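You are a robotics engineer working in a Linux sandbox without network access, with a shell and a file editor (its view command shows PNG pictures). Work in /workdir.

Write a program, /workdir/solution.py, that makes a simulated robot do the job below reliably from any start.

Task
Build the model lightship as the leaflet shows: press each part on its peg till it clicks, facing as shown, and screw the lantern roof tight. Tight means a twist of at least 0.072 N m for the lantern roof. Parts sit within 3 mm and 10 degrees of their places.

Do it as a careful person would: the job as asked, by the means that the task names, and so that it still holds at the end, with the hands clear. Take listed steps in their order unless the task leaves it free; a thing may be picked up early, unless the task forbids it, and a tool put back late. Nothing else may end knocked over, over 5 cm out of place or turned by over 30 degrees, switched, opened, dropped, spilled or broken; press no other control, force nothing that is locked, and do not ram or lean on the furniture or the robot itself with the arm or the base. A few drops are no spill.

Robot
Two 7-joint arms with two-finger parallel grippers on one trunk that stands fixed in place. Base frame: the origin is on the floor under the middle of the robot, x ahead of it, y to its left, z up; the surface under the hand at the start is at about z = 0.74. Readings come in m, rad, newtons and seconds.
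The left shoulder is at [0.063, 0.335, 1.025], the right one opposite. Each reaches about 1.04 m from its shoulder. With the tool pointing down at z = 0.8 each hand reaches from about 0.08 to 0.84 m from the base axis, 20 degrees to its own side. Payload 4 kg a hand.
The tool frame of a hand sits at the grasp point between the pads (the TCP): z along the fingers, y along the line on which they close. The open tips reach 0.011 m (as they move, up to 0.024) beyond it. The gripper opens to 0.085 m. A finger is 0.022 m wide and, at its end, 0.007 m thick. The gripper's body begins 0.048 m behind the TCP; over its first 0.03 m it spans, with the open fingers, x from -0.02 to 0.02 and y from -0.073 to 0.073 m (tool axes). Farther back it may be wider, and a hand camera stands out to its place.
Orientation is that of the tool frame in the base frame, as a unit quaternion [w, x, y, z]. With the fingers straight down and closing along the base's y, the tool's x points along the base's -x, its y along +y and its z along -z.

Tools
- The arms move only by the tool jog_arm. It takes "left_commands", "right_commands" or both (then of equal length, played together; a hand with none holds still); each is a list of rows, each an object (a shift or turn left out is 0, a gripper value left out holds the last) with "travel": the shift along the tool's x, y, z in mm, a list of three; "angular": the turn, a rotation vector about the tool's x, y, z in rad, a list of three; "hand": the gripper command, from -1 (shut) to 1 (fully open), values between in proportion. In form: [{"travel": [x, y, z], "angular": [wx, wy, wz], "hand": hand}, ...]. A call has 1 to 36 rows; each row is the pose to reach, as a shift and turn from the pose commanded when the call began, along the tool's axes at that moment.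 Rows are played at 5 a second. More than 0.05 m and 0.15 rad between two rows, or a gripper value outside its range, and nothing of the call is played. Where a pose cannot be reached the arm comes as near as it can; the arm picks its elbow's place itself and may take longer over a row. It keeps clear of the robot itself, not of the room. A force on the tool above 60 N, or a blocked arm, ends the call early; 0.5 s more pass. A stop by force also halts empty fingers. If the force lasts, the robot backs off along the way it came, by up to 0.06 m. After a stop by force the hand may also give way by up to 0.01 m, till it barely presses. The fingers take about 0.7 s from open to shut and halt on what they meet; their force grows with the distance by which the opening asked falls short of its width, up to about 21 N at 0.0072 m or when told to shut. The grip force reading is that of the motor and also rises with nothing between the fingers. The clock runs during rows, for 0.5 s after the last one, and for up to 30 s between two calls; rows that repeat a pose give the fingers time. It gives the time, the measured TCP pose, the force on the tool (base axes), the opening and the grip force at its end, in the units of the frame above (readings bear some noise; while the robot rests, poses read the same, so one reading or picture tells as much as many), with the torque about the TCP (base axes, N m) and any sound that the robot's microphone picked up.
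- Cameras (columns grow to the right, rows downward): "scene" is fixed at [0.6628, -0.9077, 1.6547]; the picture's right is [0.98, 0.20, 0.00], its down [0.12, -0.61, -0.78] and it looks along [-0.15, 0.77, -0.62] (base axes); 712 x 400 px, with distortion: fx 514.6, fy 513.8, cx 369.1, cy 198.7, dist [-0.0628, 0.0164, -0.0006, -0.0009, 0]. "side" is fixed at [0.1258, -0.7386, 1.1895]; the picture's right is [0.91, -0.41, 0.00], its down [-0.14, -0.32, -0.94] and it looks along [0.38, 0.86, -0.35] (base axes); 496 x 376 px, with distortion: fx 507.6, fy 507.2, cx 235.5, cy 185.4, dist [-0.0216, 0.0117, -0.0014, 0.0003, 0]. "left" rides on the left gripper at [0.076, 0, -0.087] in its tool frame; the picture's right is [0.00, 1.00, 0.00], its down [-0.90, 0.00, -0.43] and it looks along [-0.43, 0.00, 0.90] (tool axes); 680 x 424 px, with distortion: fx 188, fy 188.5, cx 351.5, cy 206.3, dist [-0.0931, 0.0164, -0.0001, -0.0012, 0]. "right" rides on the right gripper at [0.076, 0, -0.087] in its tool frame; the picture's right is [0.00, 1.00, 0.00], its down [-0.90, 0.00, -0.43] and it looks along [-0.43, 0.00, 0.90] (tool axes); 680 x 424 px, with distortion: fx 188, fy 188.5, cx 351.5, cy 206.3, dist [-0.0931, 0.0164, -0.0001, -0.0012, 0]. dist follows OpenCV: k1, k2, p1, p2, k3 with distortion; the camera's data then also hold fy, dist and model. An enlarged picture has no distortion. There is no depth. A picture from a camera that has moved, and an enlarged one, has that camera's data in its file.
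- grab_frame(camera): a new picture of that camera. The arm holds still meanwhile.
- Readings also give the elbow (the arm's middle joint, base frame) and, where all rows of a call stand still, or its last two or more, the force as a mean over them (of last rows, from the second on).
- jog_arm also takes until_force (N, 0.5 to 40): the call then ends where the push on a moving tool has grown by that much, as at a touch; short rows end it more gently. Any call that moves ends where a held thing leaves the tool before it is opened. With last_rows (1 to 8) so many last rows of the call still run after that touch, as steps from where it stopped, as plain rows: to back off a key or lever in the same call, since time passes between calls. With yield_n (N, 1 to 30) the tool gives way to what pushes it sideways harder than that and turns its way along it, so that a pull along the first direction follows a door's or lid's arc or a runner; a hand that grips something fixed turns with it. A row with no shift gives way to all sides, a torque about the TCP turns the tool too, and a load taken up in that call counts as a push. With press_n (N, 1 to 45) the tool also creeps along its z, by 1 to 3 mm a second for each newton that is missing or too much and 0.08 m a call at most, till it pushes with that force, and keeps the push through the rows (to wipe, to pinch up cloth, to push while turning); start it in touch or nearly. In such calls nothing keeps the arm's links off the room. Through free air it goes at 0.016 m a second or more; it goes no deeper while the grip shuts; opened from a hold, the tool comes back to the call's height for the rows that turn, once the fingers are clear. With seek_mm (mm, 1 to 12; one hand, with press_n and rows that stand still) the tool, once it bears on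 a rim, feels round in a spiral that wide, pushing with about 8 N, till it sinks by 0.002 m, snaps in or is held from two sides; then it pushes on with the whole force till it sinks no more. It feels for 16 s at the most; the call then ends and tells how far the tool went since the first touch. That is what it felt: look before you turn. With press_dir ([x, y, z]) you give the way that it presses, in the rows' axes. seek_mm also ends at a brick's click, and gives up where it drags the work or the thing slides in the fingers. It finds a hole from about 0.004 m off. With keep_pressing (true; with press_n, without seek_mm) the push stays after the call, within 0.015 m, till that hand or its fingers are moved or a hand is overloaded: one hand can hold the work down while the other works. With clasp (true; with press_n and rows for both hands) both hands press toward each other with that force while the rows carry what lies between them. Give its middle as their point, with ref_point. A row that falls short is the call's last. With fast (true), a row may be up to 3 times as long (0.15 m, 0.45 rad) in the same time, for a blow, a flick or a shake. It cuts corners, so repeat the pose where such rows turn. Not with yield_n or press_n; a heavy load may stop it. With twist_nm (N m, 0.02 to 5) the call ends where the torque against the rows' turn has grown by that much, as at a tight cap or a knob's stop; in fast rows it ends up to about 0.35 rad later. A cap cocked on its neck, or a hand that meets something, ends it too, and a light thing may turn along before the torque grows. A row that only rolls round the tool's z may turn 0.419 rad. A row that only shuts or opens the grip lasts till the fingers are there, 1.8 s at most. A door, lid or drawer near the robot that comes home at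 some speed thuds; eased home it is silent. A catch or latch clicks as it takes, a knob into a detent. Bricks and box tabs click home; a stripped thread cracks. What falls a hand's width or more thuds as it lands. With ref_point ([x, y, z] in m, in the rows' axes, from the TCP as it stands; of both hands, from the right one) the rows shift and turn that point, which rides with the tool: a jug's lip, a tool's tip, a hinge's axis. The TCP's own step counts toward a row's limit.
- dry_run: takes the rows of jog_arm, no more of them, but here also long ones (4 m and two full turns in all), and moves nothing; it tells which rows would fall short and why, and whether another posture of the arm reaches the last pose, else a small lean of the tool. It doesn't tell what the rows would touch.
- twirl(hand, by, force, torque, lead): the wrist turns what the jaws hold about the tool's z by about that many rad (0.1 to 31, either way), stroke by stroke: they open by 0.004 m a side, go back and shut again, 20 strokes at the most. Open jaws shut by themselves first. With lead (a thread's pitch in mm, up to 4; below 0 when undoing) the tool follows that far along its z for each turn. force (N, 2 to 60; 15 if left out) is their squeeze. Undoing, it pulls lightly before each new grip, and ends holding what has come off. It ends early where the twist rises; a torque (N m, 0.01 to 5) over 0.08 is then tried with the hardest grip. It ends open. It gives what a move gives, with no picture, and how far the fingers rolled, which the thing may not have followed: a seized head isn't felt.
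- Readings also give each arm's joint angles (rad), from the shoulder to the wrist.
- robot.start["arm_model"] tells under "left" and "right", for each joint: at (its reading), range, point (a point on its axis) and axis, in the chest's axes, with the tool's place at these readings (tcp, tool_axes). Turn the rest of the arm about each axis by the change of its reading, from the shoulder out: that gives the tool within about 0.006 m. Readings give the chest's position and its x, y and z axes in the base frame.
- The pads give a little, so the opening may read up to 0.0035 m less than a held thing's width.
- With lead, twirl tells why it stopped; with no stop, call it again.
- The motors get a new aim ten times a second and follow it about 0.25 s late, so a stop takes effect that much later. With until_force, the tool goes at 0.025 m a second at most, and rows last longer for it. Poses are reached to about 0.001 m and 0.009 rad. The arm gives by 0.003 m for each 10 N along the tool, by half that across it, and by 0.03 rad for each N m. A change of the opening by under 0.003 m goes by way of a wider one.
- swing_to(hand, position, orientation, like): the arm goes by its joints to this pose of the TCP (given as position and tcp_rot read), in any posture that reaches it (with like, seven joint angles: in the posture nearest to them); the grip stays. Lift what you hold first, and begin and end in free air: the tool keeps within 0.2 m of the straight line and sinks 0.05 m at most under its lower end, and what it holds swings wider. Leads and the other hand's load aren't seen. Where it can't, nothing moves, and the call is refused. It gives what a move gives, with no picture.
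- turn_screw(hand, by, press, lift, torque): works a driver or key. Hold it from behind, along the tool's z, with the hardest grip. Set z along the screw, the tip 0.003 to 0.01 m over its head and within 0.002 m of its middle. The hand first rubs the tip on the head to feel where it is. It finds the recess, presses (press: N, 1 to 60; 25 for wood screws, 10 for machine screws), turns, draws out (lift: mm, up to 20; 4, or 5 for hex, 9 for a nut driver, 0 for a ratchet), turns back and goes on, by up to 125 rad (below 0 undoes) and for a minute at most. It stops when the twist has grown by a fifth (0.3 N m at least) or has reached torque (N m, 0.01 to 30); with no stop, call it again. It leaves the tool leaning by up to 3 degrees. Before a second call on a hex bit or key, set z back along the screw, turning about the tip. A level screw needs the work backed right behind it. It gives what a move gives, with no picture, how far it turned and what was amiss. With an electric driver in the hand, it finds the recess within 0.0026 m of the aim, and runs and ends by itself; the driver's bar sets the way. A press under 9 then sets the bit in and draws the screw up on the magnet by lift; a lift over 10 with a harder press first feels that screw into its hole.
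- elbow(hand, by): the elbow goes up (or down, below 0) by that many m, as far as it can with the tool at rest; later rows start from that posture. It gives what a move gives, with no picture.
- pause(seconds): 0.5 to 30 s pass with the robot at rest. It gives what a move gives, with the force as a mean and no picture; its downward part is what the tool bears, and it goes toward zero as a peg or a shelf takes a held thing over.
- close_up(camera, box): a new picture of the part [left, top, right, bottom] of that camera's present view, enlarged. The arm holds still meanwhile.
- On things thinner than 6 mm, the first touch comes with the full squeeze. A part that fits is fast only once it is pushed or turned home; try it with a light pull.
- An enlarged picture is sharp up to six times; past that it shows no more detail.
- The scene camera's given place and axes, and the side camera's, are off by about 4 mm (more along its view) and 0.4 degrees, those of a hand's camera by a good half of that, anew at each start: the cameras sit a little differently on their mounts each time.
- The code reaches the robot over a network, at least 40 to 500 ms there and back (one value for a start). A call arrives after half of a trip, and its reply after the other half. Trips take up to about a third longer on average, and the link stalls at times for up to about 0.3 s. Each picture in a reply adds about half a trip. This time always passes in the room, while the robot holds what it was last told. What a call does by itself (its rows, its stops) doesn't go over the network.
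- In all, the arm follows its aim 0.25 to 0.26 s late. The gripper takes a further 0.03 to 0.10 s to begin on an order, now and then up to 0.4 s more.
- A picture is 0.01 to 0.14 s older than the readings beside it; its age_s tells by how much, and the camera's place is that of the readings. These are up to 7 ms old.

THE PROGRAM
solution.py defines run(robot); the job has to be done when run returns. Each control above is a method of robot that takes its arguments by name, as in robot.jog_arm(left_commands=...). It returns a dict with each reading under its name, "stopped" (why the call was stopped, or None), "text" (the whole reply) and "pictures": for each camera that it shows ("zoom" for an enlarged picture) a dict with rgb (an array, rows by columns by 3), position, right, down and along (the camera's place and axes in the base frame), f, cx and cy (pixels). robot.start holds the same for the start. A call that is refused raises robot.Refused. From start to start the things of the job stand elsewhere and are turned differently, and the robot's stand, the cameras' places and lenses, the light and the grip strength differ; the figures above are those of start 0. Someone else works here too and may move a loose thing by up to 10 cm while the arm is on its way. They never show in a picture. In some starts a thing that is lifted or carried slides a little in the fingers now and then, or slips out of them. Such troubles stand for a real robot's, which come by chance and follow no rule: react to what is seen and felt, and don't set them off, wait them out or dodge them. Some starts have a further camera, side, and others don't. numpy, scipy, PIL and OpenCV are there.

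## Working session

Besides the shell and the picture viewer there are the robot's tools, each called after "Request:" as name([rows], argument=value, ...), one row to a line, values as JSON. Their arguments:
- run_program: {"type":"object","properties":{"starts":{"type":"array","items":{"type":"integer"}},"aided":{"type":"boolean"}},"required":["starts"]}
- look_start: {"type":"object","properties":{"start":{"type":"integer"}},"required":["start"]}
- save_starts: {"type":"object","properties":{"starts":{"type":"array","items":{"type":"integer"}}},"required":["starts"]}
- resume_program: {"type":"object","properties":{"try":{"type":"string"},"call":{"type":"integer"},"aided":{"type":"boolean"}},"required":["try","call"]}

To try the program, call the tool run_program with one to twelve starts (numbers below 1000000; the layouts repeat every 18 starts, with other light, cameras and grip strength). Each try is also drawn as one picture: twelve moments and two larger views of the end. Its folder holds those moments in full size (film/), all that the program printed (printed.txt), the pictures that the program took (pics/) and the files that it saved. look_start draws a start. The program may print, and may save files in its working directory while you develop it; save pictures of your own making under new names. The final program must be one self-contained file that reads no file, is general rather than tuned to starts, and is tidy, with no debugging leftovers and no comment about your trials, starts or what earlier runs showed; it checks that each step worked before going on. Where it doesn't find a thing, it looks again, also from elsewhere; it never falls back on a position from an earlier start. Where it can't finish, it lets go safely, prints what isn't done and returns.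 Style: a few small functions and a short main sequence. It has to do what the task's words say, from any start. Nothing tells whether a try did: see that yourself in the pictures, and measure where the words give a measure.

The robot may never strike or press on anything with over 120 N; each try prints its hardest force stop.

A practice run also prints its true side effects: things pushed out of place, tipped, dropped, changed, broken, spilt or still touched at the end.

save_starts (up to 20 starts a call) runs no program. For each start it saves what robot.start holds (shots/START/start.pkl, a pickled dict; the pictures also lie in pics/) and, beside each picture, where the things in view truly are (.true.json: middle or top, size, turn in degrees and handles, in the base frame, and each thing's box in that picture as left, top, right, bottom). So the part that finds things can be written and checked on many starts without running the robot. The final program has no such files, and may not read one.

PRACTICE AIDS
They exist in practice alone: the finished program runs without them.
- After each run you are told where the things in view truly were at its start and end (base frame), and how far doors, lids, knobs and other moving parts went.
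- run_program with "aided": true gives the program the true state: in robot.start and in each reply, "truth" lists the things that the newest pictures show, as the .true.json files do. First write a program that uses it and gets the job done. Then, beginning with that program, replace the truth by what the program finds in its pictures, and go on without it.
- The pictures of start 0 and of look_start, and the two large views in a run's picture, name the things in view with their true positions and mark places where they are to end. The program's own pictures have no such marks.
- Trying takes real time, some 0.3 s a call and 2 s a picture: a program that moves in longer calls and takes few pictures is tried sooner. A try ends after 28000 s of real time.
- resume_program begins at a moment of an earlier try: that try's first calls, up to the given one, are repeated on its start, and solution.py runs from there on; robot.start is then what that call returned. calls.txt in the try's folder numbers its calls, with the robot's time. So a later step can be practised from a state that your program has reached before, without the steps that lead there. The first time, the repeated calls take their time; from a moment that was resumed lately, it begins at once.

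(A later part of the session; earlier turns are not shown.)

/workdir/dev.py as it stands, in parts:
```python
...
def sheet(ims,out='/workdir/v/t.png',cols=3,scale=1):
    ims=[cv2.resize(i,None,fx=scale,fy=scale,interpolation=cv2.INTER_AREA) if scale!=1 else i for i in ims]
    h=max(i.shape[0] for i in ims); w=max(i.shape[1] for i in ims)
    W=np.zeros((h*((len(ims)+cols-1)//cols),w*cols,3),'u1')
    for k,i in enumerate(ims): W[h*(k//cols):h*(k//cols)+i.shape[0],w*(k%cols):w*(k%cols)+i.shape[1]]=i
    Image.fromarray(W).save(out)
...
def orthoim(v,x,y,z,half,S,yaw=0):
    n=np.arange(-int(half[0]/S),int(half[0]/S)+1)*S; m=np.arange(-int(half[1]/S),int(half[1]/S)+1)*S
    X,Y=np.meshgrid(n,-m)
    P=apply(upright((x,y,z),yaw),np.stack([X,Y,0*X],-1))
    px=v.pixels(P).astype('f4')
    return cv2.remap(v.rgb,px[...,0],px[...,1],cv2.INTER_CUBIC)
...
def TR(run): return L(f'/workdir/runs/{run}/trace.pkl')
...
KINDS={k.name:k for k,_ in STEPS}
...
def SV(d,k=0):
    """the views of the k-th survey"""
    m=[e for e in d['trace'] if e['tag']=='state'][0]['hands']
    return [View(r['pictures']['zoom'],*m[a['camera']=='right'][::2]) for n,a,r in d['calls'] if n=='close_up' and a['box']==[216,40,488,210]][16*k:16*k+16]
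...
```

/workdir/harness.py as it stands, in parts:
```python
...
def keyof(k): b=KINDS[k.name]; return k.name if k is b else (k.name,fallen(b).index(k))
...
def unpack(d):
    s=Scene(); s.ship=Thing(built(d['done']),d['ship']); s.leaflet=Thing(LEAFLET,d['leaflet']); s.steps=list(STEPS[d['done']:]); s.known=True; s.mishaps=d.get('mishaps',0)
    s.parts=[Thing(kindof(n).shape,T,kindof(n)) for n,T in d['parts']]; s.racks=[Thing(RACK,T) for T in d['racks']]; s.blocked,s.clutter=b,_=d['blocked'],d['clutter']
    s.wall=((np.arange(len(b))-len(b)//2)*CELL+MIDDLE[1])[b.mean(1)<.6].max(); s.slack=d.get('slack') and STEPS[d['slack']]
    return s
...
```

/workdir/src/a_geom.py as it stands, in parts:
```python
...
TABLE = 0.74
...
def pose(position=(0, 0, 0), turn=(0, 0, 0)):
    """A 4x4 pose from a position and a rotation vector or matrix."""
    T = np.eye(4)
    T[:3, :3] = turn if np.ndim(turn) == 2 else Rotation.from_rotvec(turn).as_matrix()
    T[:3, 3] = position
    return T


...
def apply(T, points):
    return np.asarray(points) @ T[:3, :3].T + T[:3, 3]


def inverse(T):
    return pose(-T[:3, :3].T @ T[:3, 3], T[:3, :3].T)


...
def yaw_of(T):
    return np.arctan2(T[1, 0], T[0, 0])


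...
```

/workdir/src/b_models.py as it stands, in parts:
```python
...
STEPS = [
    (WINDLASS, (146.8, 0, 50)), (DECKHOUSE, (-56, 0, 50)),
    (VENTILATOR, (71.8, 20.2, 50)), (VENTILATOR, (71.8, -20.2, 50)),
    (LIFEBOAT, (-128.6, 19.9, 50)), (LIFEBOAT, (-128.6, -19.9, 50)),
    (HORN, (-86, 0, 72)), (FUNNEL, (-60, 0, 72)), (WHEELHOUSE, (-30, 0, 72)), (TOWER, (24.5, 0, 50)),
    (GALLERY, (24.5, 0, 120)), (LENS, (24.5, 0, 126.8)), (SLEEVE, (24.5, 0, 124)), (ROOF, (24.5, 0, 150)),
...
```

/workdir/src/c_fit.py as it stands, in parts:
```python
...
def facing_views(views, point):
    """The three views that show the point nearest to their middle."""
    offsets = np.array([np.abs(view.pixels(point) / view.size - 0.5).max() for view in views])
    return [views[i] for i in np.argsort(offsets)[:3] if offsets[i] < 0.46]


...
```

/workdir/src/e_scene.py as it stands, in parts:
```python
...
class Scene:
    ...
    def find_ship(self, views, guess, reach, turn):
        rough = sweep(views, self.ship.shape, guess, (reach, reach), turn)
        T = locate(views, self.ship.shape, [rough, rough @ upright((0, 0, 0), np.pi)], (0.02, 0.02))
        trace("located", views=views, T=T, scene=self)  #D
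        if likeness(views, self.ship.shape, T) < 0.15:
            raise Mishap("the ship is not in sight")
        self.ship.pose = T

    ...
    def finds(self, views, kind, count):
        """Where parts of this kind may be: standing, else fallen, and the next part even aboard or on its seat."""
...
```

Request:
run_program(starts=[15,16,12,13], aided=true)

```text
start 15: the program ran to its end; ended at 572 s after 335 calls; force stops 0; side effects: none; picture: runs/035_start15/film.png
truly, at the start (base frame, m): lightship hull middle [0.557, 0.115, 0.771], turned -91.0 degrees; railed gallery middle [0.393, -0.108, 0.746], turned -84.0 degrees; beacon lens middle [0.373, 0.183, 0.749], turned -117.0 degrees; lantern sleeve middle [0.321, -0.094, 0.753], turned 51.0 degrees; deckhouse middle [0.705, 0.419, 0.755], turned 116.0 degrees; windlass middle [0.338, 0.349, 0.75], turned 66.0 degrees; lifeboat middle [0.409, 0.246, 0.747], turned 67.0 degrees; lifeboat middle [0.601, 0.419, 0.747], turned -150.0 degrees; ventilator middle [0.459, 0.044, 0.757], turned -178.0 degrees; ventilator middle [0.452, 0.002, 0.757], turned -23.0 degrees; wheelhouse middle [0.301, 0.155, 0.751], turned 146.0 degrees; ship funnel middle [0.439, 0.194, 0.761], turned -177.0 degrees; fog horn middle [0.453, 0.348, 0.757], turned -35.0 degrees; light tower middle [0.358, 0.419, 0.793], turned -108.0 degrees; lantern roof middle [0.399, -0.044, 0.752], turned -81.0 degrees; mast middle [0.493, -0.19, 0.8], turned -90.0 degrees
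truly, at the end (base frame, m): lightship hull middle [0.557, 0.115, 0.771], turned -91.0 degrees; railed gallery middle [0.371, 0.181, 0.746], turned -98.0 degrees; beacon lens middle [0.353, 0.123, 0.749], turned -123.0 degrees; lantern sleeve middle [0.396, -0.173, 0.753], turned -109.0 degrees; deckhouse middle [0.572, 0.199, 0.81], turned -69.0 degrees; windlass middle [0.519, -0.03, 0.766], turned -93.0 degrees; lifeboat middle [0.443, 0.219, 0.747], turned 76.0 degrees; lifeboat middle [0.633, 0.403, 0.747], turned 71.0 degrees; ventilator middle [0.481, 0.057, 0.747], turned -2.0 degrees; ventilator middle [0.508, 0.0, 0.761], turned -103.0 degrees; wheelhouse middle [0.414, 0.156, 0.751], turned 41.0 degrees; ship funnel middle [0.54, 0.179, 0.811], turned 112.0 degrees; fog horn middle [0.482, 0.223, 0.753], turned 100.0 degrees; light tower middle [0.448, 0.089, 0.793], turned -149.0 degrees; lantern roof middle [0.544, 0.11, 0.802], turned 19.0 degrees; mast middle [0.457, 0.246, 0.794], turned -53.0 degrees
-0.1, -0.2]
   load d [-0.1 -0.2 -0.0] [0.1 0.0 0.0] like 0.51 open [14.8] vs true [0.4 -0.9 -0.5]
   ! 219 grab_frame  {'taken': ''}
DROP beacon lens at [-3.3 -203.5 12.0] -> [('[-5.2 -203.3 9.0]', 'tilt', 0, 'd', '[1.9]')]
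== 12 lantern sleeve call 219 t 397.2 real 524 left final cost 0.6 tilt 0.0 w [25.0 39.0] head -60.0 -30.5 at [322.5 -92.5]
   pre 10.6 d [0.0 -2.6] -0.0 vs true [1.5 -1.1 -0.0]
   grip [25.7] off [0.0 0.6 0.6] F [-0.2, 0.0, -0.4]
   load d [-0.1 0.8 0.0] [0.1 -0.0 0.0] like 0.57 open [25.7] vs true [1.2 -0.6 -0.0]
   ! 233 grab_frame  {'taken': ''}
DROP lantern sleeve at [30.5 -91.4 109.0] -> [('[278.4 -155.9 13.0]', 'tilt', 90, 'd', '[256.2]')]
== 13 lantern roof call 233 t 421.0 real 547 left final cost 0.2 tilt 0.0 w [29.6 43.6] head -45.0 -30.5 at [399.7 -43.9]
   pre 10.1 d [-0.2 -1.1] -0.0 vs true [1.5 -1.0 -0.0]
   grip [29.6] off [-0.6 0.1 0.3] F [0.1, 0.4, -0.4]
   load d [-0.4 0.2 0.0] [0.0 -0.1 -0.0] like 0.59 open [29.6] vs true [0.4 -0.6 -0.0]
   ! 246 jog_arm  {'heard': 'thud'}
   ! 248 grab_frame  {'taken': ''}
DROP lantern roof at [21.1 -27.1 189.0] -> [('[5.2 -14.2 62.0]', 'tilt', 0, 'd', '[20.4]')]
== 14 buoy call 248 t 445.7 real 573 right final cost 0.3 tilt 0.0 w [18.0 32.0] head 45.0 29.5 at [380.7 2.5]
   pre 5.3 d [-0.6 -0.7] 0.0
   grip [17.7] off [0.3 0.4 0.1] F [0.2, 0.3, -0.2]
   load d [-0.5 0.5 0.0] [0.1 -0.2 -0.0] like 0.53 open [17.7]
   ! 264 grab_frame  {'taken': ''}
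DROP buoy at [168.5 -124.0 12.0] -> []
== 15 mast call 264 t 473.4 real 600 left final cost 2.7 tilt 0.0 w [12.0 26.0] head -45.0 -0.5 at [494.1 -189.2]
   pre 8.3 d [-0.2 -1.1] 0.0 vs true [0.8 -0.4 -0.1]
   grip [11.6] off [0.2 -0.7 -0.5] F [0.4, 0.4, -0.2]
   load d [-0.2 -0.1 -0.0] [2.0 -0.5 -0.0] like 0.50 open [11.6] vs true [0.5 -0.4 -0.2]
   ! 280 grab_frame  {'taken': ''}
DROP mast at [-125.4 -104.9 22.5] -> [('[-130.0 -102.4 54.0]', 'tilt', 0, 'd', '[5.2]')]
== 16 mast call 280 t 504.4 real 631 right final cost 0.1 tilt 0.0 w [12.0 26.0] head 15.0 29.5 at [558.3 -189.4]
   pre 7.5 d [-0.9 -0.4] -0.0 vs true [100.4 -435.9 5.9]
   grip [11.6] off [0.2 -0.6 -0.1] F [-0.1, 0.1, -1.2]
   load d [0.0 -0.6 0.0] [-2.6 -0.9 -0.0] like 0.53 open [11.6] vs true [100.5 -436.3 5.9]
   ! 296 grab_frame  {'taken': ''}
DROP mast at [163.3 -141.6 12.0] -> [('[-130.0 -102.4 54.0]', 'tilt', 0, 'd', '[295.9]')]
calls 335 t 571.8 real 713 cpu 84 {'jog_arm': 428, 'close_up': 75, 'pause': 38, 'twirl': 0, 'swing_to': 27, 'elbow': 0} max elbow y 0.3772

start 16: the program ran to its end; ended at 578 s after 321 calls; force stops 0; side effects: none; picture: runs/035_start16/film.png
truly, at the start (base frame, m): lightship hull middle [0.595, 0.005, 0.771], turned -90.0 degrees; railed gallery middle [0.477, -0.214, 0.746], turned 98.0 degrees; beacon lens middle [0.378, 0.08, 0.749], turned -64.0 degrees; lantern sleeve middle [0.709, -0.287, 0.753], turned 64.0 degrees; deckhouse middle [0.366, -0.048, 0.755], turned -88.0 degrees; windlass middle [0.44, 0.392, 0.75], turned -139.0 degrees; lifeboat middle [0.468, 0.111, 0.747], turned -63.0 degrees; lifeboat middle [0.434, 0.306, 0.747], turned 122.0 degrees; ventilator middle [0.369, -0.269, 0.757], turned 93.0 degrees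; ventilator middle [0.418, 0.199, 0.757], turned 0.0 degrees; wheelhouse middle [0.554, 0.287, 0.751], turned -79.0 degrees; ship funnel middle [0.468, -0.084, 0.761], turned -92.0 degrees; fog horn middle [0.632, 0.28, 0.757], turned 2.0 degrees; light tower middle [0.388, 0.245, 0.793], turned -39.0 degrees; lantern roof middle [0.471, -0.019, 0.752], turned -29.0 degrees; mast middle [0.543, -0.24, 0.8], turned -90.0 degrees
truly, at the end (base frame, m): lightship hull middle [0.595, 0.005, 0.771], turned -90.0 degrees; railed gallery middle [0.38, -0.06, 0.746], turned 165.0 degrees; beacon lens middle [0.518, -0.049, 0.747], turned -85.0 degrees; lantern sleeve middle [0.63, -0.15, 0.767], turned 110.0 degrees; deckhouse middle [0.513, 0.077, 0.764], turned -77.0 degrees; windlass middle [0.557, -0.132, 0.764], turned 104.0 degrees; lifeboat middle [0.466, 0.093, 0.747], turned 32.0 degrees; lifeboat middle [0.446, 0.034, 0.747], turned -138.0 degrees; ventilator middle [0.396, -0.176, 0.757], turned 142.0 degrees; ventilator middle [0.482, -0.064, 0.747], turned -93.0 degrees; wheelhouse middle [0.57, 0.041, 0.801], turned -89.0 degrees; ship funnel middle [0.459, 0.012, 0.749], turned -66.0 degrees; fog horn middle [0.613, 0.178, 0.799], turned -28.0 degrees; light tower middle [0.556, -0.013, 0.843], turned -57.0 degrees; lantern roof middle [0.467, -0.019, 0.752], turned -30.0 degrees; mast middle [0.487, -0.138, 0.749], turned -53.0 degrees
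 388.2 real 519 left final cost 3.4 tilt 0.0 w [15.6 29.6] head -45.0 -29.8 at [378.0 80.8]
   pre 7.7 d [-0.4 -0.2] -0.0 vs true [-0.3 0.6 0.6]
   grip [15.8] off [-0.3 0.7 0.4] F [-0.2, -0.3, 0.1]
   load d [-0.0 0.7 0.0] [-0.0 -0.0 0.0] like 0.45 open [15.8] vs true [-0.9 0.2 -0.4]
   ! 221 grab_frame  {'taken': ''}
DROP beacon lens at [17.1 -77.8 122.0] -> [('[53.6 -78.4 10.0]', 'tilt', 123, 'd', '[36.5]')]
== 12 lantern sleeve call 221 t 418.4 real 547 right final cost 1.0 tilt 0.0 w [25.0 39.0] head -60.0 30.2 at [708.9 -286.2]
   pre 7.9 d [-1.5 -0.0] -0.0 vs true [-1.6 0.8 -0.0]
   grip [25.2] off [0.6 -0.4 -0.7] F [-0.5, -0.1, 0.3]
   load d [0.7 -0.6 -0.0] [0.0 0.5 0.0] like 0.60 open [25.2] vs true [-0.8 -0.1 -0.0]
   ! 236 grab_frame  {'taken': ''}
DROP lantern sleeve at [166.9 37.2 80.8] -> [('[154.9 34.3 27.0]', 'tilt', 0, 'd', '[12.3]')]
== 13 lantern roof call 236 t 446.7 real 574 right final cost 0.5 tilt 0.0 w [29.6 43.6] head 45.0 30.2 at [470.4 -18.9]
   pre 8.7 d [-4.2 0.3] 0.0 vs true [-0.8 0.4 -0.0]
SKIP the fingers met something beside the lantern roof
== 14 buoy call 244 t 463.0 real 588 right final cost 0.4 tilt 0.0 w [18.0 32.0] head 45.0 30.2 at [391.6 27.9]
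   pre 5.3 d [-1.0 -0.6] 0.0
   grip [17.8] off [0.1 0.8 0.3] F [-0.5, 0.6, 0.6]
   load d [-0.4 0.8 0.0] [-0.0 -0.1 -0.0] like 0.54 open [17.8]
   ! 258 grab_frame  {'taken': ''}
DROP buoy at [118.8 -141.0 12.0] -> []
== 15 mast call 258 t 488.0 real 617 right final cost 4.1 tilt 16.0 w [12.0 26.0] head 15.0 45.2 at [606.7 -239.5]
   pre 6.8 d [-0.7 0.1] -0.0 vs true [63.0 0.6 -0.1]
   grip [11.4] off [0.4 0.7 -0.0] F [0.5, -0.4, -0.8]
   load d [-0.2 0.2 0.0] [-1.7 -0.4 0.0] like 0.40 open [11.4] vs true [62.7 0.9 -0.1]
   ! 270 grab_frame  {'taken': ''}
DROP mast at [-17.1 -86.0 25.9] -> []
== 16 mast call 270 t 511.4 real 643 right final cost 0.1 tilt 0.0 w [12.0 26.0] head 15.0 30.2 at [542.7 -239.0]
   pre 7.5 d [-0.9 -0.5] -0.0 vs true [-1.2 0.5 -0.1]
   grip [11.6] off [-0.3 0.3 -0.2] F [-0.7, -0.2, 0.7]
   load d [-0.0 0.1 0.0] [-2.1 -1.3 0.0] like 0.51 open [11.6] vs true [-1.3 0.7 -0.1]
   ! 280 jog_arm stopped in row 13 (right hand): the held thing left the tool; the commanded pose is now the measured one 
   ! 282 grab_frame  {'taken': ''}
DROP mast at [129.1 -51.0 72.4] -> [('[142.5 -108.7 9.0]', 'tilt', 87, 'd', '[59.2]')]
calls 321 t 577.6 real 737 cpu 75 {'jog_arm': 455, 'close_up': 79, 'pause': 40, 'twirl': 0, 'swing_to': 26, 'elbow': 0} max elbow y 0.3792

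start 12: the program ran to its end; ended at 561 s after 303 calls; force stops 0; side effects: none; picture: runs/035_start12/film.png
truly, at the start (base frame, m): lightship hull middle [0.487, 0.072, 0.771], turned -89.0 degrees; railed gallery middle [0.308, -0.176, 0.746], turned 55.0 degrees; beacon lens middle [0.345, -0.034, 0.749], turned 133.0 degrees; lantern sleeve middle [0.375, 0.029, 0.753], turned -115.0 degrees; deckhouse middle [0.49, 0.447, 0.755], turned -83.0 degrees; windlass middle [0.285, 0.415, 0.75], turned -15.0 degrees; lifeboat middle [0.249, 0.254, 0.747], turned -138.0 degrees; lifeboat middle [0.31, 0.09, 0.747], turned 120.0 degrees; ventilator middle [0.377, 0.414, 0.757], turned 66.0 degrees; ventilator middle [0.234, 0.348, 0.757], turned -148.0 degrees; wheelhouse middle [0.324, 0.246, 0.751], turned -161.0 degrees; ship funnel middle [0.324, 0.339, 0.761], turned -53.0 degrees; fog horn middle [0.334, 0.292, 0.757], turned -8.0 degrees; light tower middle [0.379, 0.109, 0.793], turned 107.0 degrees; lantern roof middle [0.294, -0.009, 0.752], turned 115.0 degrees; mast middle [0.443, -0.19, 0.8], turned -90.0 degrees
truly, at the end (base frame, m): lightship hull middle [0.496, 0.071, 0.771], turned -92.0 degrees; railed gallery middle [0.315, 0.043, 0.746], turned 103.0 degrees; beacon lens middle [0.4, 0.026, 0.747], turned -178.0 degrees; lantern sleeve middle [0.375, 0.026, 0.753], turned -114.0 degrees; deckhouse middle [0.412, 0.203, 0.755], turned -92.0 degrees; windlass middle [0.355, -0.071, 0.748], turned 83.0 degrees; lifeboat middle [0.443, 0.212, 0.761], turned 94.0 degrees; lifeboat middle [0.44, 0.18, 0.765], turned -61.0 degrees; ventilator middle [0.442, -0.002, 0.761], turned -103.0 degrees; ventilator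 middle [0.403, -0.015, 0.747], turned 21.0 degrees; wheelhouse middle [0.39, 0.052, 0.751], turned 145.0 degrees; ship funnel middle [0.463, 0.141, 0.811], turned -147.0 degrees; fog horn middle [0.36, 0.191, 0.749], turned -45.0 degrees; light tower middle [0.32, 0.024, 0.764], turned -167.0 degrees; lantern roof middle [0.285, -0.105, 0.752], turned 128.0 degrees; mast middle [0.326, -0.107, 0.794], turned -79.0 degrees

   pre 12.4 d [0.1 -0.1] -0.0 vs true [-0.5 -0.8 -0.4]
   grip [45.5] off [0.2 -0.1 0.2] F [-0.1, -0.3, -0.3]
   load d [-0.6 -0.2 -0.0] [-0.1 -0.2 0.0] like 0.46 open [45.5] vs true [-0.9 -1.3 -0.4]
   ! 191 grab_frame  {'taken': ''}
DROP railed gallery at [55.7 -142.4 49.0] -> [('[45.9 -152.5 6.0]', 'tilt', 0, 'd', '[14.1]')]
== 11 beacon lens call 191 t 381.3 real 542 left final cost 2.8 tilt 0.0 w [15.6 29.6] head -60.0 -29.5 at [343.6 -34.9]
   pre 8.3 d [0.5 0.6] -0.0 vs true [-0.9 -0.3 0.5]
   grip [15.6] off [0.0 -0.3 -0.1] F [0.8, 0.7, 0.8]
   load d [-0.4 0.0 -0.0] [-0.0 0.0 -0.0] like 0.55 open [15.6] vs true [-1.1 0.1 -0.5]
   ! 206 jog_arm  {'heard': 'thud'}
   ! 208 grab_frame  {'taken': ''}
DROP beacon lens at [51.1 -100.8 93.9] -> [('[45.5 -86.5 7.0]', 'tilt', 90, 'd', '[15.4]')]
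== 12 lantern sleeve call 208 t 412.0 real 570 left final cost 0.2 tilt 0.0 w [25.0 39.0] head -45.0 -29.5 at [374.0 27.8]
   pre 8.2 d [-0.7 -2.1] 0.0 vs true [-0.7 -0.3 -0.0]
SKIP the fingers met something beside the lantern sleeve
== 13 lantern roof call 216 t 427.8 real 583 left final cost 0.2 tilt 0.0 w [29.6 43.6] head -60.0 -29.5 at [292.7 -9.5]
   pre 
SKIP the lantern roof is not where it was
== 14 buoy call 222 t 438.2 real 593 left final cost 3.8 tilt 8.0 w [18.0 32.0] head -45.0 -164.5 at [255.8 174.5]
   pre 6.1 d [0.0 0.1] -0.0
   grip [18.0] off [-0.1 -0.1 0.3] F [0.3, 1.0, 0.0]
   load d [-0.2 0.0 -0.0] [-0.0 0.1 0.0] like 0.54 open [18.0]
   ! 236 grab_frame  {'taken': ''}
DROP buoy at [161.4 -121.0 12.5] -> []
== 15 mast call 236 t 465.0 real 624 left final cost 2.2 tilt 0.0 w [12.0 26.0] head -45.0 -14.5 at [506.1 -190.8]
   pre 8.4 d [0.1 0.7] 0.0 vs true [63.2 -0.2 -0.1]
   grip [11.6] off [0.5 0.5 0.4] F [0.8, -0.6, -0.2]
   load d [-0.4 0.1 0.0] [-2.5 -0.4 0.0] like 0.53 open [11.6] vs true [63.1 0.3 -0.1]
   ! 249 grab_frame  {'taken': ''}
DROP mast at [-153.4 -10.8 93.7] -> []
== 16 mast call 249 t 493.4 real 654 right final cost 0.1 tilt 0.0 w [12.0 26.0] head 15.0 30.5 at [442.1 -190.9]
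   pre 7.4 d [-0.2 -0.1] -0.0 vs true [-1.1 -1.0 -0.2]
   grip [11.6] off [-0.0 -0.5 -0.4] F [1.8, 0.5, 1.1]
   load d [0.0 -0.0 0.0] [3.1 -0.7 -0.0] like 0.54 open [11.6] vs true [-1.0 -1.1 -0.2]
   ! 264 grab_frame  {'taken': ''}
DROP mast at [179.2 -166.2 12.0] -> [('[177.9 -161.6 54.0]', 'tilt', 0, 'd', '[4.8]')]
calls 303 t 561.1 real 736 cpu 100 {'jog_arm': 427, 'close_up': 75, 'pause': 39, 'twirl': 0, 'swing_to': 24, 'elbow': 4} max elbow y 0.4347

start 13: the program ran to its end; ended at 499 s after 298 calls; force stops 0; side effects: none; picture: runs/035_start13/film.png
truly, at the start (base frame, m): lightship hull middle [0.587, 0.098, 0.771], turned -92.0 degrees; railed gallery middle [0.374, -0.031, 0.746], turned -161.0 degrees; beacon lens middle [0.375, 0.219, 0.749], turned -116.0 degrees; lantern sleeve middle [0.364, -0.196, 0.753], turned 10.0 degrees; deckhouse middle [0.453, 0.191, 0.755], turned -101.0 degrees; windlass middle [0.691, 0.243, 0.75], turned 41.0 degrees; lifeboat middle [0.432, 0.335, 0.747], turned -45.0 degrees; lifeboat middle [0.607, 0.446, 0.747], turned -167.0 degrees; ventilator middle [0.36, 0.175, 0.757], turned -7.0 degrees; ventilator middle [0.632, 0.381, 0.757], turned -151.0 degrees; wheelhouse middle [0.54, 0.358, 0.751], turned -36.0 degrees; ship funnel middle [0.407, 0.273, 0.761], turned 26.0 degrees; fog horn middle [0.513, 0.473, 0.757], turned 63.0 degrees; light tower middle [0.442, -0.091, 0.793], turned 174.0 degrees; lantern roof middle [0.445, 0.099, 0.752], turned -56.0 degrees; mast middle [0.543, -0.19, 0.8], turned -90.0 degrees
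truly, at the end (base frame, m): lightship hull middle [0.587, 0.098, 0.771], turned -92.0 degrees; railed gallery middle [0.482, 0.071, 0.746], turned -168.0 degrees; beacon lens middle [0.559, 0.072, 0.799], turned -134.0 degrees; lantern sleeve middle [0.478, 0.064, 0.762], turned 117.0 degrees; deckhouse middle [0.451, 0.121, 0.755], turned -114.0 degrees; windlass middle [0.643, 0.079, 0.764], turned 21.0 degrees; lifeboat middle [0.432, 0.335, 0.747], turned -45.0 degrees; lifeboat middle [0.669, 0.38, 0.747], turned -167.0 degrees; ventilator middle [0.533, 0.025, 0.771], turned -79.0 degrees; ventilator middle [0.6, 0.035, 0.807], turned -91.0 degrees; wheelhouse middle [0.502, 0.12, 0.756], turned -89.0 degrees; ship funnel middle [0.515, 0.154, 0.758], turned -104.0 degrees; fog horn middle [0.502, 0.225, 0.749], turned 30.0 degrees; light tower middle [0.357, 0.042, 0.752], turned -177.0 degrees; lantern roof middle [0.441, 0.062, 0.752], turned -57.0 degrees; mast middle [0.45, -0.04, 0.794], turned -87.0 degrees
', 0, 'd', '[13.7]')]
== 11 beacon lens call 173 t 309.6 real 427 left final cost 3.0 tilt 0.0 w [15.6 29.6] head -15.0 -32.0 at [375.2 219.0]
   pre 7.9 d [-0.5 -0.1] -0.0 vs true [-0.3 -0.1 0.6]
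   grip [15.4] off [-0.4 -0.2 -0.5] F [0.5, -0.1, 0.7]
   load d [-0.0 -0.2 -0.0] [-0.0 -0.0 0.0] like 0.43 open [15.4] vs true [-0.4 -0.2 -0.4]
   ! 185 jog_arm  {'heard': 'thud'}
   ! 187 grab_frame  {'taken': ''}
DROP beacon lens at [26.9 -33.7 169.0] -> [('[26.0 -27.4 59.0]', 'tilt', 0, 'd', '[6.3]')]
== 12 lantern sleeve call 187 t 333.3 real 458 right final cost 2.0 tilt 0.0 w [25.0 39.0] head 30.0 43.0 at [364.5 -196.6]
   pre 9.1 d [-0.7 -0.6] -0.0 vs true [-0.2 -1.2 0.0]
   grip [25.6] off [-0.6 -0.4 -0.8] F [0.2, 0.5, 0.0]
   load d [-0.2 -1.0 -0.0] [0.1 0.1 -0.0] like 0.54 open [25.6] vs true [0.1 -1.1 0.0]
   ! 200 jog_arm  {'heard': 'thud'}
   ! 202 grab_frame  {'taken': ''}
DROP lantern sleeve at [34.3 -86.5 115.3] -> [('[36.8 -108.1 22.0]', 'tilt', 72, 'd', '[21.7]')]
== 13 lantern roof call 202 t 360.3 real 488 left final cost 0.1 tilt 0.0 w [29.6 43.6] head -30.0 -32.0 at [444.7 99.1]
   pre 
SKIP the lantern roof is not where it was
== 14 buoy call 211 t 376.8 real 502 right final cost 0.2 tilt 0.0 w [18.0 32.0] head 15.0 13.0 at [481.2 -169.4]
   pre 5.9 d [-0.6 -0.5] -0.0
   grip [18.0] off [1.0 -0.5 1.0] F [0.7, 1.0, 2.0]
   load d [0.6 -0.8 -0.0] [0.1 -0.1 0.0] like 0.53 open [18.0]
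   ! 228 grab_frame  {'taken': ''}
DROP buoy at [241.8 -115.3 12.0] -> []
== 15 mast call 228 t 404.0 real 527 left final cost 2.7 tilt 8.0 w [12.0 26.0] head -45.0 -2.0 at [542.7 -190.5]
   pre 7.6 d [-0.2 0.4] 0.0 vs true [-0.5 -0.2 -0.2]
   grip [11.5] off [0.2 0.7 0.8] F [0.4, -0.7, 0.3]
   load d [-0.1 0.3 0.0] [-0.9 -0.0 -0.0] like 0.40 open [11.5] vs true [-0.3 0.1 -0.2]
   ! 244 grab_frame  {'taken': ''}
DROP mast at [145.7 -132.3 12.1] -> [('[141.7 -132.5 54.0]', 'tilt', 0, 'd', '[4.0]')]
== 16 mast call 244 t 432.1 real 554 right final cost 0.1 tilt 0.0 w [12.0 26.0] head 15.0 28.0 at [606.7 -190.5]
   pre 7.4 d [-0.3 -0.5] -0.0 vs true [156.4 -151.0 5.8]
   grip [11.6] off [-0.5 0.5 0.4] F [0.3, 0.0, 0.2]
   load d [-0.1 0.2 0.0] [-3.5 -0.8 -0.0] like 0.51 open [11.6] vs true [156.2 -150.7 5.8]
   ! 259 grab_frame  {'taken': ''}
DROP mast at [121.6 -16.1 93.7] -> [('[141.7 -132.5 54.0]', 'tilt', 0, 'd', '[118.0]')]
calls 298 t 498.9 real 626 cpu 77 {'jog_arm': 373, 'close_up': 70, 'pause': 31, 'twirl': 0, 'swing_to': 24, 'elbow': 0} max elbow y 0.3806
```

```bash
cd /workdir && for s in 15 16 12 13; do echo "## $s"; grep -h "DROP\|SKIP\|no clear\|stopped in" runs/035_start$s/printed.txt | sed "s/DROP //; s/[(),']//g; s/\.[0-9]//g" | cut -c1-150; done; cat > tmp/x4.py <<'E'
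exec(open('dev.py').read())
ims=[]
for s in(15,16,12,13):
    d=TR(f'035_start{s}'); V=SV(d,1); T=[e for e in d['trace'] if e['tag']=='scene'][0]['ship']
    for k,(dy,) in enumerate([(.1,),(-.1,)]):
        c=apply(T,[-dy,-.04,.03]); v=facing_views(V,c)[0]; ims.append(orthoim(v,*c,(.16,.10),.0005,yaw_of(T)))
sheet(ims,cols=2)
E
python tmp/x4.py
```

```text
## 15
windlass at [140 -37 69] -> [[145 -38 26] tilt 90 d [5]]
deckhouse at [-79 2 69] -> [[-84 13 70] tilt 15 d [11]]
ventilator at [90 -68 62] -> [[115 -49 21] tilt 89 d [31]]
ventilator at [71 -53 62] -> [[58 -76 7] tilt 90 d [26] [115 -49 21] tilt 89 d [44]]
SKIP the fingers missed the lifeboat
lifeboat at [-212 -15 73] -> [[-129 -150 7] tilt 0 d [158] [-288 72 7] tilt 180 d [116]]
fog horn at [-107 -51 84] -> [[-106 -76 13] tilt 127 d [24]]
funnel at [-62 -20 115] -> [[-63 -18 71] tilt 0 d [1]]
wheelhouse at [-2 -150 22] -> [[-6 -147 11] tilt 0 d [5]]
light tower at [17 -105 42] -> [[27 -110 53] tilt 0 d [10]]
railed gallery at [30 -99 109] -> [[37 -149 6] tilt 0 d [50]]
beacon lens at [-3 -203 12] -> [[-5 -203 9] tilt 0 d [1]]
lantern sleeve at [30 -91 109] -> [[278 -155 13] tilt 90 d [256]]
lantern roof at [21 -27 189] -> [[5 -14 62] tilt 0 d [20]]
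buoy at [168 -124 12] -> []
mast at [-125 -104 22] -> [[-130 -102 54] tilt 0 d [5]]
mast at [163 -141 12] -> [[-130 -102 54] tilt 0 d [295]]
## 16
windlass at [114 -47 62] -> [[136 -38 24] tilt 0 d [23]]
no clear way 0
deckhouse at [-13 -88 62] -> [[-13 -83 22] tilt 24 d [5]]
ventilator at [40 -87 50] -> [[74 -117 7] tilt 90 d [45]]
ventilator at [182 -201 12] -> [[180 -199 17] tilt 0 d [2] [74 -117 7] tilt 90 d [136]]
lifeboat at [-118 -104 21] -> [[-98 -139 7] tilt 146 d [39]]
lifeboat at [-174 -76 59] -> [[-92 -136 7] tilt 146 d [101] [-110 -169 8] tilt 84 d [112]]
fog horn at [-145 10 77] -> [[-173 18 59] tilt 69 d [28]]
funnel at [-6 -134 29] -> [[-7 -124 19] tilt 58 d [9]]
wheelhouse at [-45 -32 126] -> [[-36 -25 61] tilt 0 d [12]]
light tower at [14 -47 83] -> [[17 -39 103] tilt 0 d [8]]
railed gallery at [34 -48 169] -> [[64 -215 6] tilt 180 d [169]]
beacon lens at [17 -77 122] -> [[53 -78 10] tilt 123 d [36]]
lantern sleeve at [166 37 80] -> [[154 34 27] tilt 0 d [12]]
SKIP the fingers met something beside the lantern roof
buoy at [118 -141 12] -> []
mast at [-17 -86 25] -> []
   ! 280 jog_arm stopped in row 13 right hand: the held thing left the tool; the commanded pose is now the measured one 
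mast at [129 -51 72] -> [[142 -108 9] tilt 87 d [59]]
## 12
windlass at [121 -41 70] -> [[146 -139 8] tilt 90 d [100]]
deckhouse at [-126 -103 42] -> [[-126 -97 15] tilt 0 d [5]]
ventilator at [51 -73 62] -> [[74 -50 21] tilt 89 d [32]]
ventilator at [57 -93 41] -> [[74 -50 21] tilt 89 d [46] [86 -83 7] tilt 90 d [30]]
no clear way 4
lifeboat at [-133 -29 78] -> [[-137 -70 18] tilt 125 d [40]]
lifeboat at [-125 -81 41] -> [[-139 -42 22] tilt 85 d [42] [-110 -46 26] tilt 118 d [38]]
fog horn at [-103 -122 26] -> [[-120 -132 9] tilt 72 d [19]]
funnel at [-74 -35 115] -> [[-69 -22 71] tilt 0 d [13]]
wheelhouse at [6 -84 62] -> [[19 -96 11] tilt 0 d [18]]
light tower at [-26 -156 12] -> [[-16 -178 53] tilt 0 d [23]]
railed gallery at [55 -142 49] -> [[45 -152 6] tilt 0 d [14]]
beacon lens at [51 -100 93] -> [[45 -86 7] tilt 90 d [15]]
SKIP the fingers met something beside the lantern sleeve
SKIP the lantern roof is not where it was
buoy at [161 -121 12] -> []
mast at [-153 -10 93] -> []
mast at [179 -166 12] -> [[177 -161 54] tilt 0 d [4]]
## 13
windlass at [8 54 62] -> [[16 56 24] tilt 0 d [8]]
deckhouse at [-82 -127 19] -> [[-87 -138 15] tilt 0 d [11]]
ventilator at [54 9 77] -> [[61 14 67] tilt 0 d [8]]
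ventilator at [74 -55 69] -> [[73 -51 31] tilt 0 d [4] [61 14 67] tilt 0 d [71]]
SKIP the fingers missed the lifeboat
SKIP the lifeboat is not where it was
fog horn at [-78 -70 62] -> [[-124 -89 9] tilt 90 d [49]]
funnel at [-65 -49 95] -> [[-57 -73 19] tilt 123 d [24]]
wheelhouse at [-39 -15 126] -> [[-20 -86 16] tilt 162 d [72]]
light tower at [121 -150 12] -> [[107 -146 53] tilt 0 d [14]]
railed gallery at [28 -90 109] -> [[29 -104 6] tilt 0 d [13]]
beacon lens at [26 -33 169] -> [[26 -27 59] tilt 0 d [6]]
lantern sleeve at [34 -86 115] -> [[36 -108 22] tilt 72 d [21]]
SKIP the lantern roof is not where it was
buoy at [241 -115 12] -> []
mast at [145 -132 12] -> [[141 -132 54] tilt 0 d [4]]
mast at [121 -16 93] -> [[141 -132 54] tilt 0 d [118]]
```

View /workdir/v/t.png

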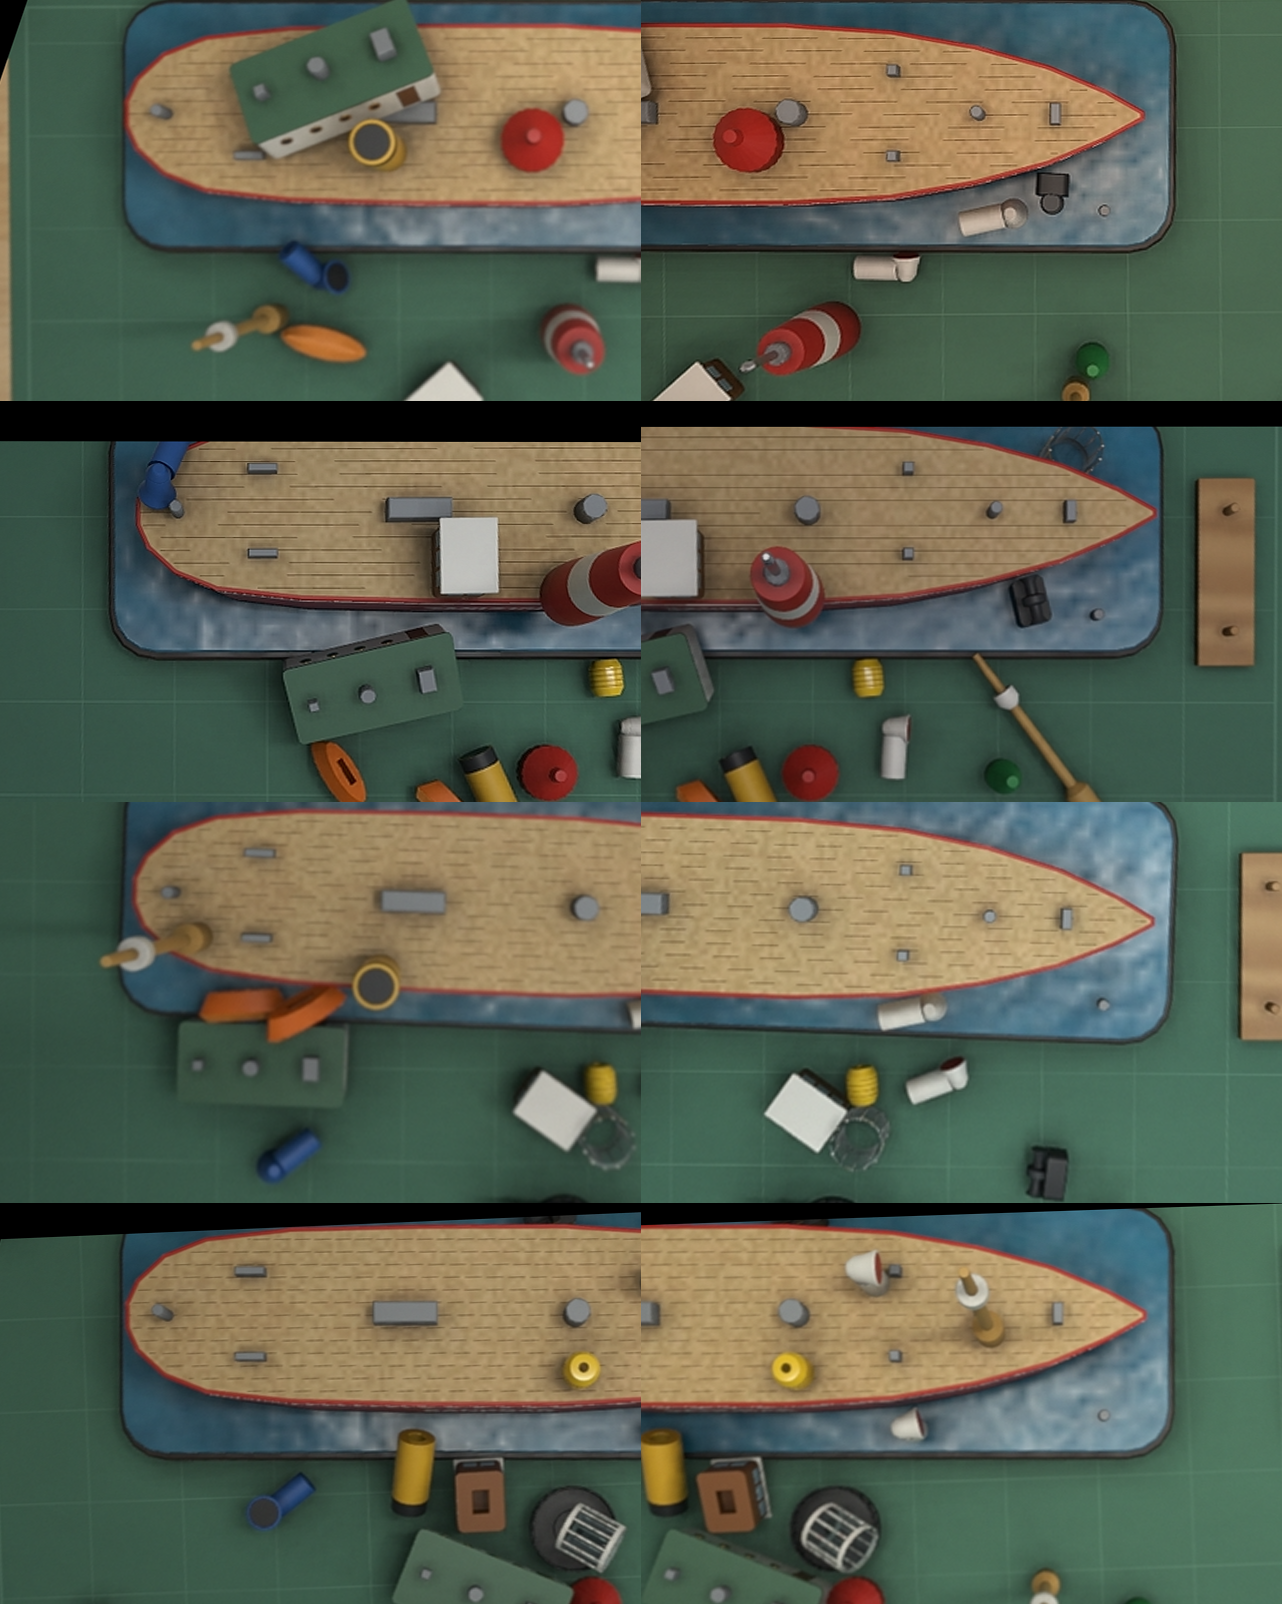

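```bash
cd /workdir && cat > tmp/x5.py <<'E'
exec(open('dev.py').read())
d=TR('035_start12'); last=None
for i,(n,a,r) in enumerate(d['calls']):
    for t in r.get('truth') or []:
        if 'hull' in t['name']:
            c=np.r_[t['centre'][:2]*1e3,t['yaw']]
            if last is None or np.abs(c-last).max()>1.5: print(i+1,n,c); last=c
E
python tmp/x5.py; grep -n "^==\|SKIP\|no clear\|  !" runs/035_start12/printed.txt | grep -v grab_frame | cut -c1-120 | sed -n 1,30p
cat > tmp/x6.py <<'E'
# perception of the landed parts
exec(open('dev.py').read())
out=[]
for s in map(int,sys.argv[1:]):
    d=TR(f'035_start{s}'); V=SV(d,1); sc=unpack([e for e in d['trace'] if e['tag']=='scene'][0]['scene']); sc.parts=[]; sc.mishaps=1
    sc.find_ship(V,sc.ship.pose,.03,.1); S=inverse(sc.ship.pose)
    tr={(t['name'],*np.round(t['centre'],3),t['tilt']) for c in [c for c in d['calls'] if c[0]=='close_up'][-16:] for t in c[2].get('truth') or []}
    for name,*c,tilt in sorted(tr):
        ks=[k for n,k in KINDS.items() if name.endswith(n)]; a=apply(S,c)
        if not ks or abs(a[1])>.092 or abs(a[0])>.23: continue
        kind=ks[0]; n=[i for i,st in enumerate(STEPS) if st[0] is kind][0]; sc.steps=list(STEPS[n:]); t0=time.time()
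        s0=search
        def search(views,shape,stances,middle,reach,possible,*a,**k): return s0(views,shape,stances,np.array([c[0],c[1],0]),(0,0),lambda sp:possible(sp)&(np.linalg.norm(sp[:,:2]-c[:2],axis=1)<.035),*a,**k)
        f=sorted(sc.finds(V,kind,9),key=lambda x:-x[0]); search=s0
        print(s,kind.name,(a*1e3).round(),tilt,'%.0fs'%(time.time()-t0),' | '.join('%.2f %s z%.0f e%s'%(x,'up' if p.kind is kind else keyof(p.kind)[1],(p.pose[2,3]-TABLE)*1e3,((apply(p.pose,p.shape.middle)-c)*1e3).round().astype(int)) for x,p in f[:3]),flush=True)
        out.append((s,n,c,tilt,sc.ship.pose,[(x,keyof(p.kind),p.pose) for x,p in f[:6]]))
pickle.dump(out,open(f'tmp/land{sys.argv[1]}.pkl','wb'))
E
export OMP_NUM_THREADS=1 OPENBLAS_NUM_THREADS=1; (python tmp/x6.py 15 16 > tmp/a.txt 2>&1 & python tmp/x6.py 12 13 > tmp/b.txt 2>&1; wait); cat tmp/a.txt tmp/b.txt
```

```text
3:== 0 windlass call 42 t 54.7 real 162 left final cost 5.5 tilt 8.0 w [16.0 30.0] head -104.2 0.5 at [284.8 414.9]
9:== 1 deckhouse call 56 t 116.6 real 221 left final cost 0.9 tilt 0.0 w [40.0 54.0] head -82.8 -89.5 at [489.7 447.3]
10:   ! 57 elbow  {'left hand out of reach, approached as far as the arm can': 'row 1'}
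17:== 2 ventilator call 71 t 146.0 real 252 left final cost 2.3 tilt 0.0 w [13.6 27.6] head 156.9 0.5 at [376.8 413.5]
18:   ! 76 elbow  {'left hand out of reach, approached as far as the arm can': 'row 1'}
24:== 3 ventilator call 87 t 183.3 real 293 left final cost 10.0 tilt 32.0 w [13.6 27.6] head -58.6 0.5 at [234.0 347.9]
30:== 4 lifeboat call 99 t 210.1 real 330 left final cost 6.9 tilt 24.0 w [15.6 29.6] head 41.9 -89.5 at [250.2 254.6]
31:no clear way 4.9
37:== 5 lifeboat call 111 t 237.0 real 368 left final cost 10.7 tilt 32.0 w [15.6 22.6] head -59.8 90.5 at [310.0 91.3]
43:== 6 fog horn call 124 t 263.0 real 401 left final cost 6.3 tilt 8.0 w [18.5 32.5] head 83.3 0.5 at [335.8 292.2]
49:== 7 funnel call 137 t 285.6 real 434 left final cost 2.4 tilt 8.0 w [19.0 33.0] head 0.0 -89.5 at [324.0 339.9]
55:== 8 wheelhouse call 149 t 307.2 real 464 left final cost 2.3 tilt 0.0 w [34.0 48.0] head 19.4 -89.5 at [323.9 246.3]
56:   ! 150 elbow  {'left hand out of reach, approached as far as the arm can': 'row 1'}
62:== 9 light tower call 163 t 334.8 real 494 left final cost 0.1 tilt 0.0 w [24.5 38.5] head -30.0 -29.5 at [377.6 108.
68:== 10 railed gallery call 175 t 353.5 real 514 right final cost 1.7 tilt 0.0 w [46.0 60.0] head 30.0 45.5 at [307.4 -
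74:== 11 beacon lens call 191 t 381.3 real 542 left final cost 2.8 tilt 0.0 w [15.6 29.6] head -60.0 -29.5 at [343.6 -34
78:   ! 206 jog_arm  {'heard': 'thud'}
81:== 12 lantern sleeve call 208 t 412.0 real 570 left final cost 0.2 tilt 0.0 w [25.0 39.0] head -45.0 -29.5 at [374.0 
83:SKIP the fingers met something beside the lantern sleeve
84:== 13 lantern roof call 216 t 427.8 real 583 left final cost 0.2 tilt 0.0 w [29.6 43.6] head -60.0 -29.5 at [292.7 -9
86:SKIP the lantern roof is not where it was
87:== 14 buoy call 222 t 438.2 real 593 left final cost 3.8 tilt 8.0 w [18.0 32.0] head -45.0 -164.5 at [255.8 174.5]
93:== 15 mast call 236 t 465.0 real 624 left final cost 2.2 tilt 0.0 w [12.0 26.0] head -45.0 -14.5 at [506.1 -190.8]
99:== 16 mast call 249 t 493.4 real 654 right final cost 0.1 tilt 0.0 w [12.0 26.0] head 15.0 30.5 at [442.1 -190.9]
15 deckhouse [-84.  13.  70.] 15 12s 0.29 up z50 e[ 2  1 -5] | 0.19 7 z50 e[3 3 2] | 0.07 1 z50 e[ 0 -1 -2]
15 fog horn [-107.  -77.   13.] 125 8s 0.18 3 z0 e[ 2  1 -4] | 0.17 5 z0 e[ 4  0 -2] | 0.17 1 z-0 e[ 0 -2 -4]
15 lantern roof [  5. -14.  62.] 0 1s 0.62 up z50 e[2 0 0] | 0.28 0 z50 e[2 1 2] | 0.18 1 z50 e[1 0 0]
15 funnel [-64. -19.  71.] 0 1s 0.35 up z50 e[1 0 0] | 0.16 1 z50 e[1 0 0] | 0.03 0 z50 e[ -1   4 -12]
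15 ventilator [ 59. -77.   7.] 90 8s 0.47 0 z0 e[2 1 1] | 0.41 2 z0 e[3 1 2] | 0.33 1 z0 e[1 1 1]
15 ventilator [115. -49.  21.] 89 10s 0.22 1 z14 e[0 1 1] | 0.21 0 z14 e[1 1 1] | 0.17 3 z14 e[-1  1  1]
15 windlass [145. -38.  26.] 90 1s 0.14 1 z14 e[1 0 0] | 0.06 up z14 e[ 3 -4 -2] | 0.05 0 z14 e[ 1  3 -4]
16 beacon lens [ 54. -77.   7.] 90 0s 0.69 0 z0 e[0 0 1] | 0.24 up z0 e[2 0 3] | 0.00 up z127 e[ 77  29 129]
16 deckhouse [-72. -82.  24.] 19 14s 0.27 up z0 e[-2  1 -9] | 0.21 7 z0 e[-2 -1 -2] | 0.12 up z14 e[3 1 5]
16 fog horn [-173.   18.   59.] 68 12s 0.30 4 z50 e[0 0 2] | 0.17 3 z50 e[2 1 0] | 0.14 6 z50 e[ 1 -4  2]
16 lantern sleeve [155.  34.  27.] 0 1s 0.14 up z14 e[0 0 0] | 0.09 0 z14 e[ 0  1 -1] | 0.08 0 z14 e[ 4 21 -1]
16 light tower [ 18. -39. 103.] 0 6s 0.40 up z50 e[0 0 1] | 0.08 up z14 e[  2   3 -36] | 0.05 2 z50 e[  1  22 -37]
16 wheelhouse [-36. -25.  61.] 0 7s 0.61 up z50 e[0 0 0] | 0.08 1 z50 e[ 1 22  2] | 0.08 1 z50 e[ -1 -23   2]
16 windlass [137. -39.  24.] 0 1s 0.24 up z14 e[0 0 0] | 0.12 0 z14 e[-1  2 -2] | 0.10 1 z14 e[-3 -1  2]
12 deckhouse [-130.  -87.   15.] 0 5s 0.33 up z0 e[0 0 0] | 0.18 7 z0 e[-1 -1  7] | 0.05 up z14 e[ 8 21 14]
12 lifeboat [-108.  -59.   25.] 118 7s 0.28 up z14 e[ 3 34 -4] | 0.26 0 z14 e[ 3 32 -3] | 0.25 3 z0 e[  2  34 -11]
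12 lifeboat [-140.  -57.   21.] 85 8s 0.28 up z14 e[0 2 0] | 0.26 0 z14 e[0 0 1] | 0.25 3 z0 e[-1  2 -7]
12 funnel [-70. -34.  71.] 0 0s 0.31 up z50 e[-1  0  0] | 0.13 1 z50 e[0 0 0] | 0.02 up z50 e[-6 13  0]
12 ventilator [ 88. -89.   7.] 90 7s 0.41 0 z-0 e[-1  0  1] | 0.30 2 z-0 e[0 0 2] | 0.26 1 z-0 e[-3  0  1]
12 ventilator [ 74. -51.  21.] 89 14s 0.41 0 z-0 e[-40 -13 -13] | 0.26 1 z-0 e[-40 -12 -13] | 0.24 4 z-0 e[-41 -13 -14]
13 beacon lens [ 26. -27.  59.] 0 0s 0.56 up z50 e[-1  0  1] | 0.26 0 z50 e[-1  1 -1] | 0.00 up z127 e[27  1 77]
13 fog horn [-125.  -90.    9.] 90 5s 0.23 2 z-0 e[0 0 0] | 0.22 5 z0 e[1 1 2] | 0.20 6 z-0 e[-2 -2  2]
13 funnel [-54. -74.  18.] 119 5s 0.46 2 z0 e[-1  0 -1] | 0.23 3 z0 e[ 6  0 -1] | 0.22 0 z14 e[ 9 -1  5]
13 ventilator [ 74. -52.  31.] 0 5s 0.29 up z14 e[0 0 0] | 0.07 0 z14 e[-2  3 -9] | 0.07 4 z14 e[ -2   4 -10]
13 ventilator [62. 15. 67.] 0 5s 0.39 up z50 e[ 0 -1  0] | 0.08 up z50 e[-13  37   0] | 0.06 0 z50 e[ 0  3 -9]
13 wheelhouse [-20. -86.  16.] 162 6s 0.29 0 z0 e[-3  0 -5] | 0.23 2 z0 e[12  0  1] | 0.21 1 z0 e[-4 -2 -3]
13 windlass [16. 56. 24.] 0 1s 0.26 up z14 e[1 0 0] | 0.11 1 z14 e[-2  8  2] | 0.10 0 z14 e[ 1  0 -2]
Traceback (most recent call last):
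  File "/workdir/tmp/x5.py", line 6, in <module>
    c=np.r_[t['centre'][:2]*1e3,t['yaw']]
            ~~~~~~~~~~~~~~~^~~~
TypeError: can't multiply sequence by non-int of type 'float'
```

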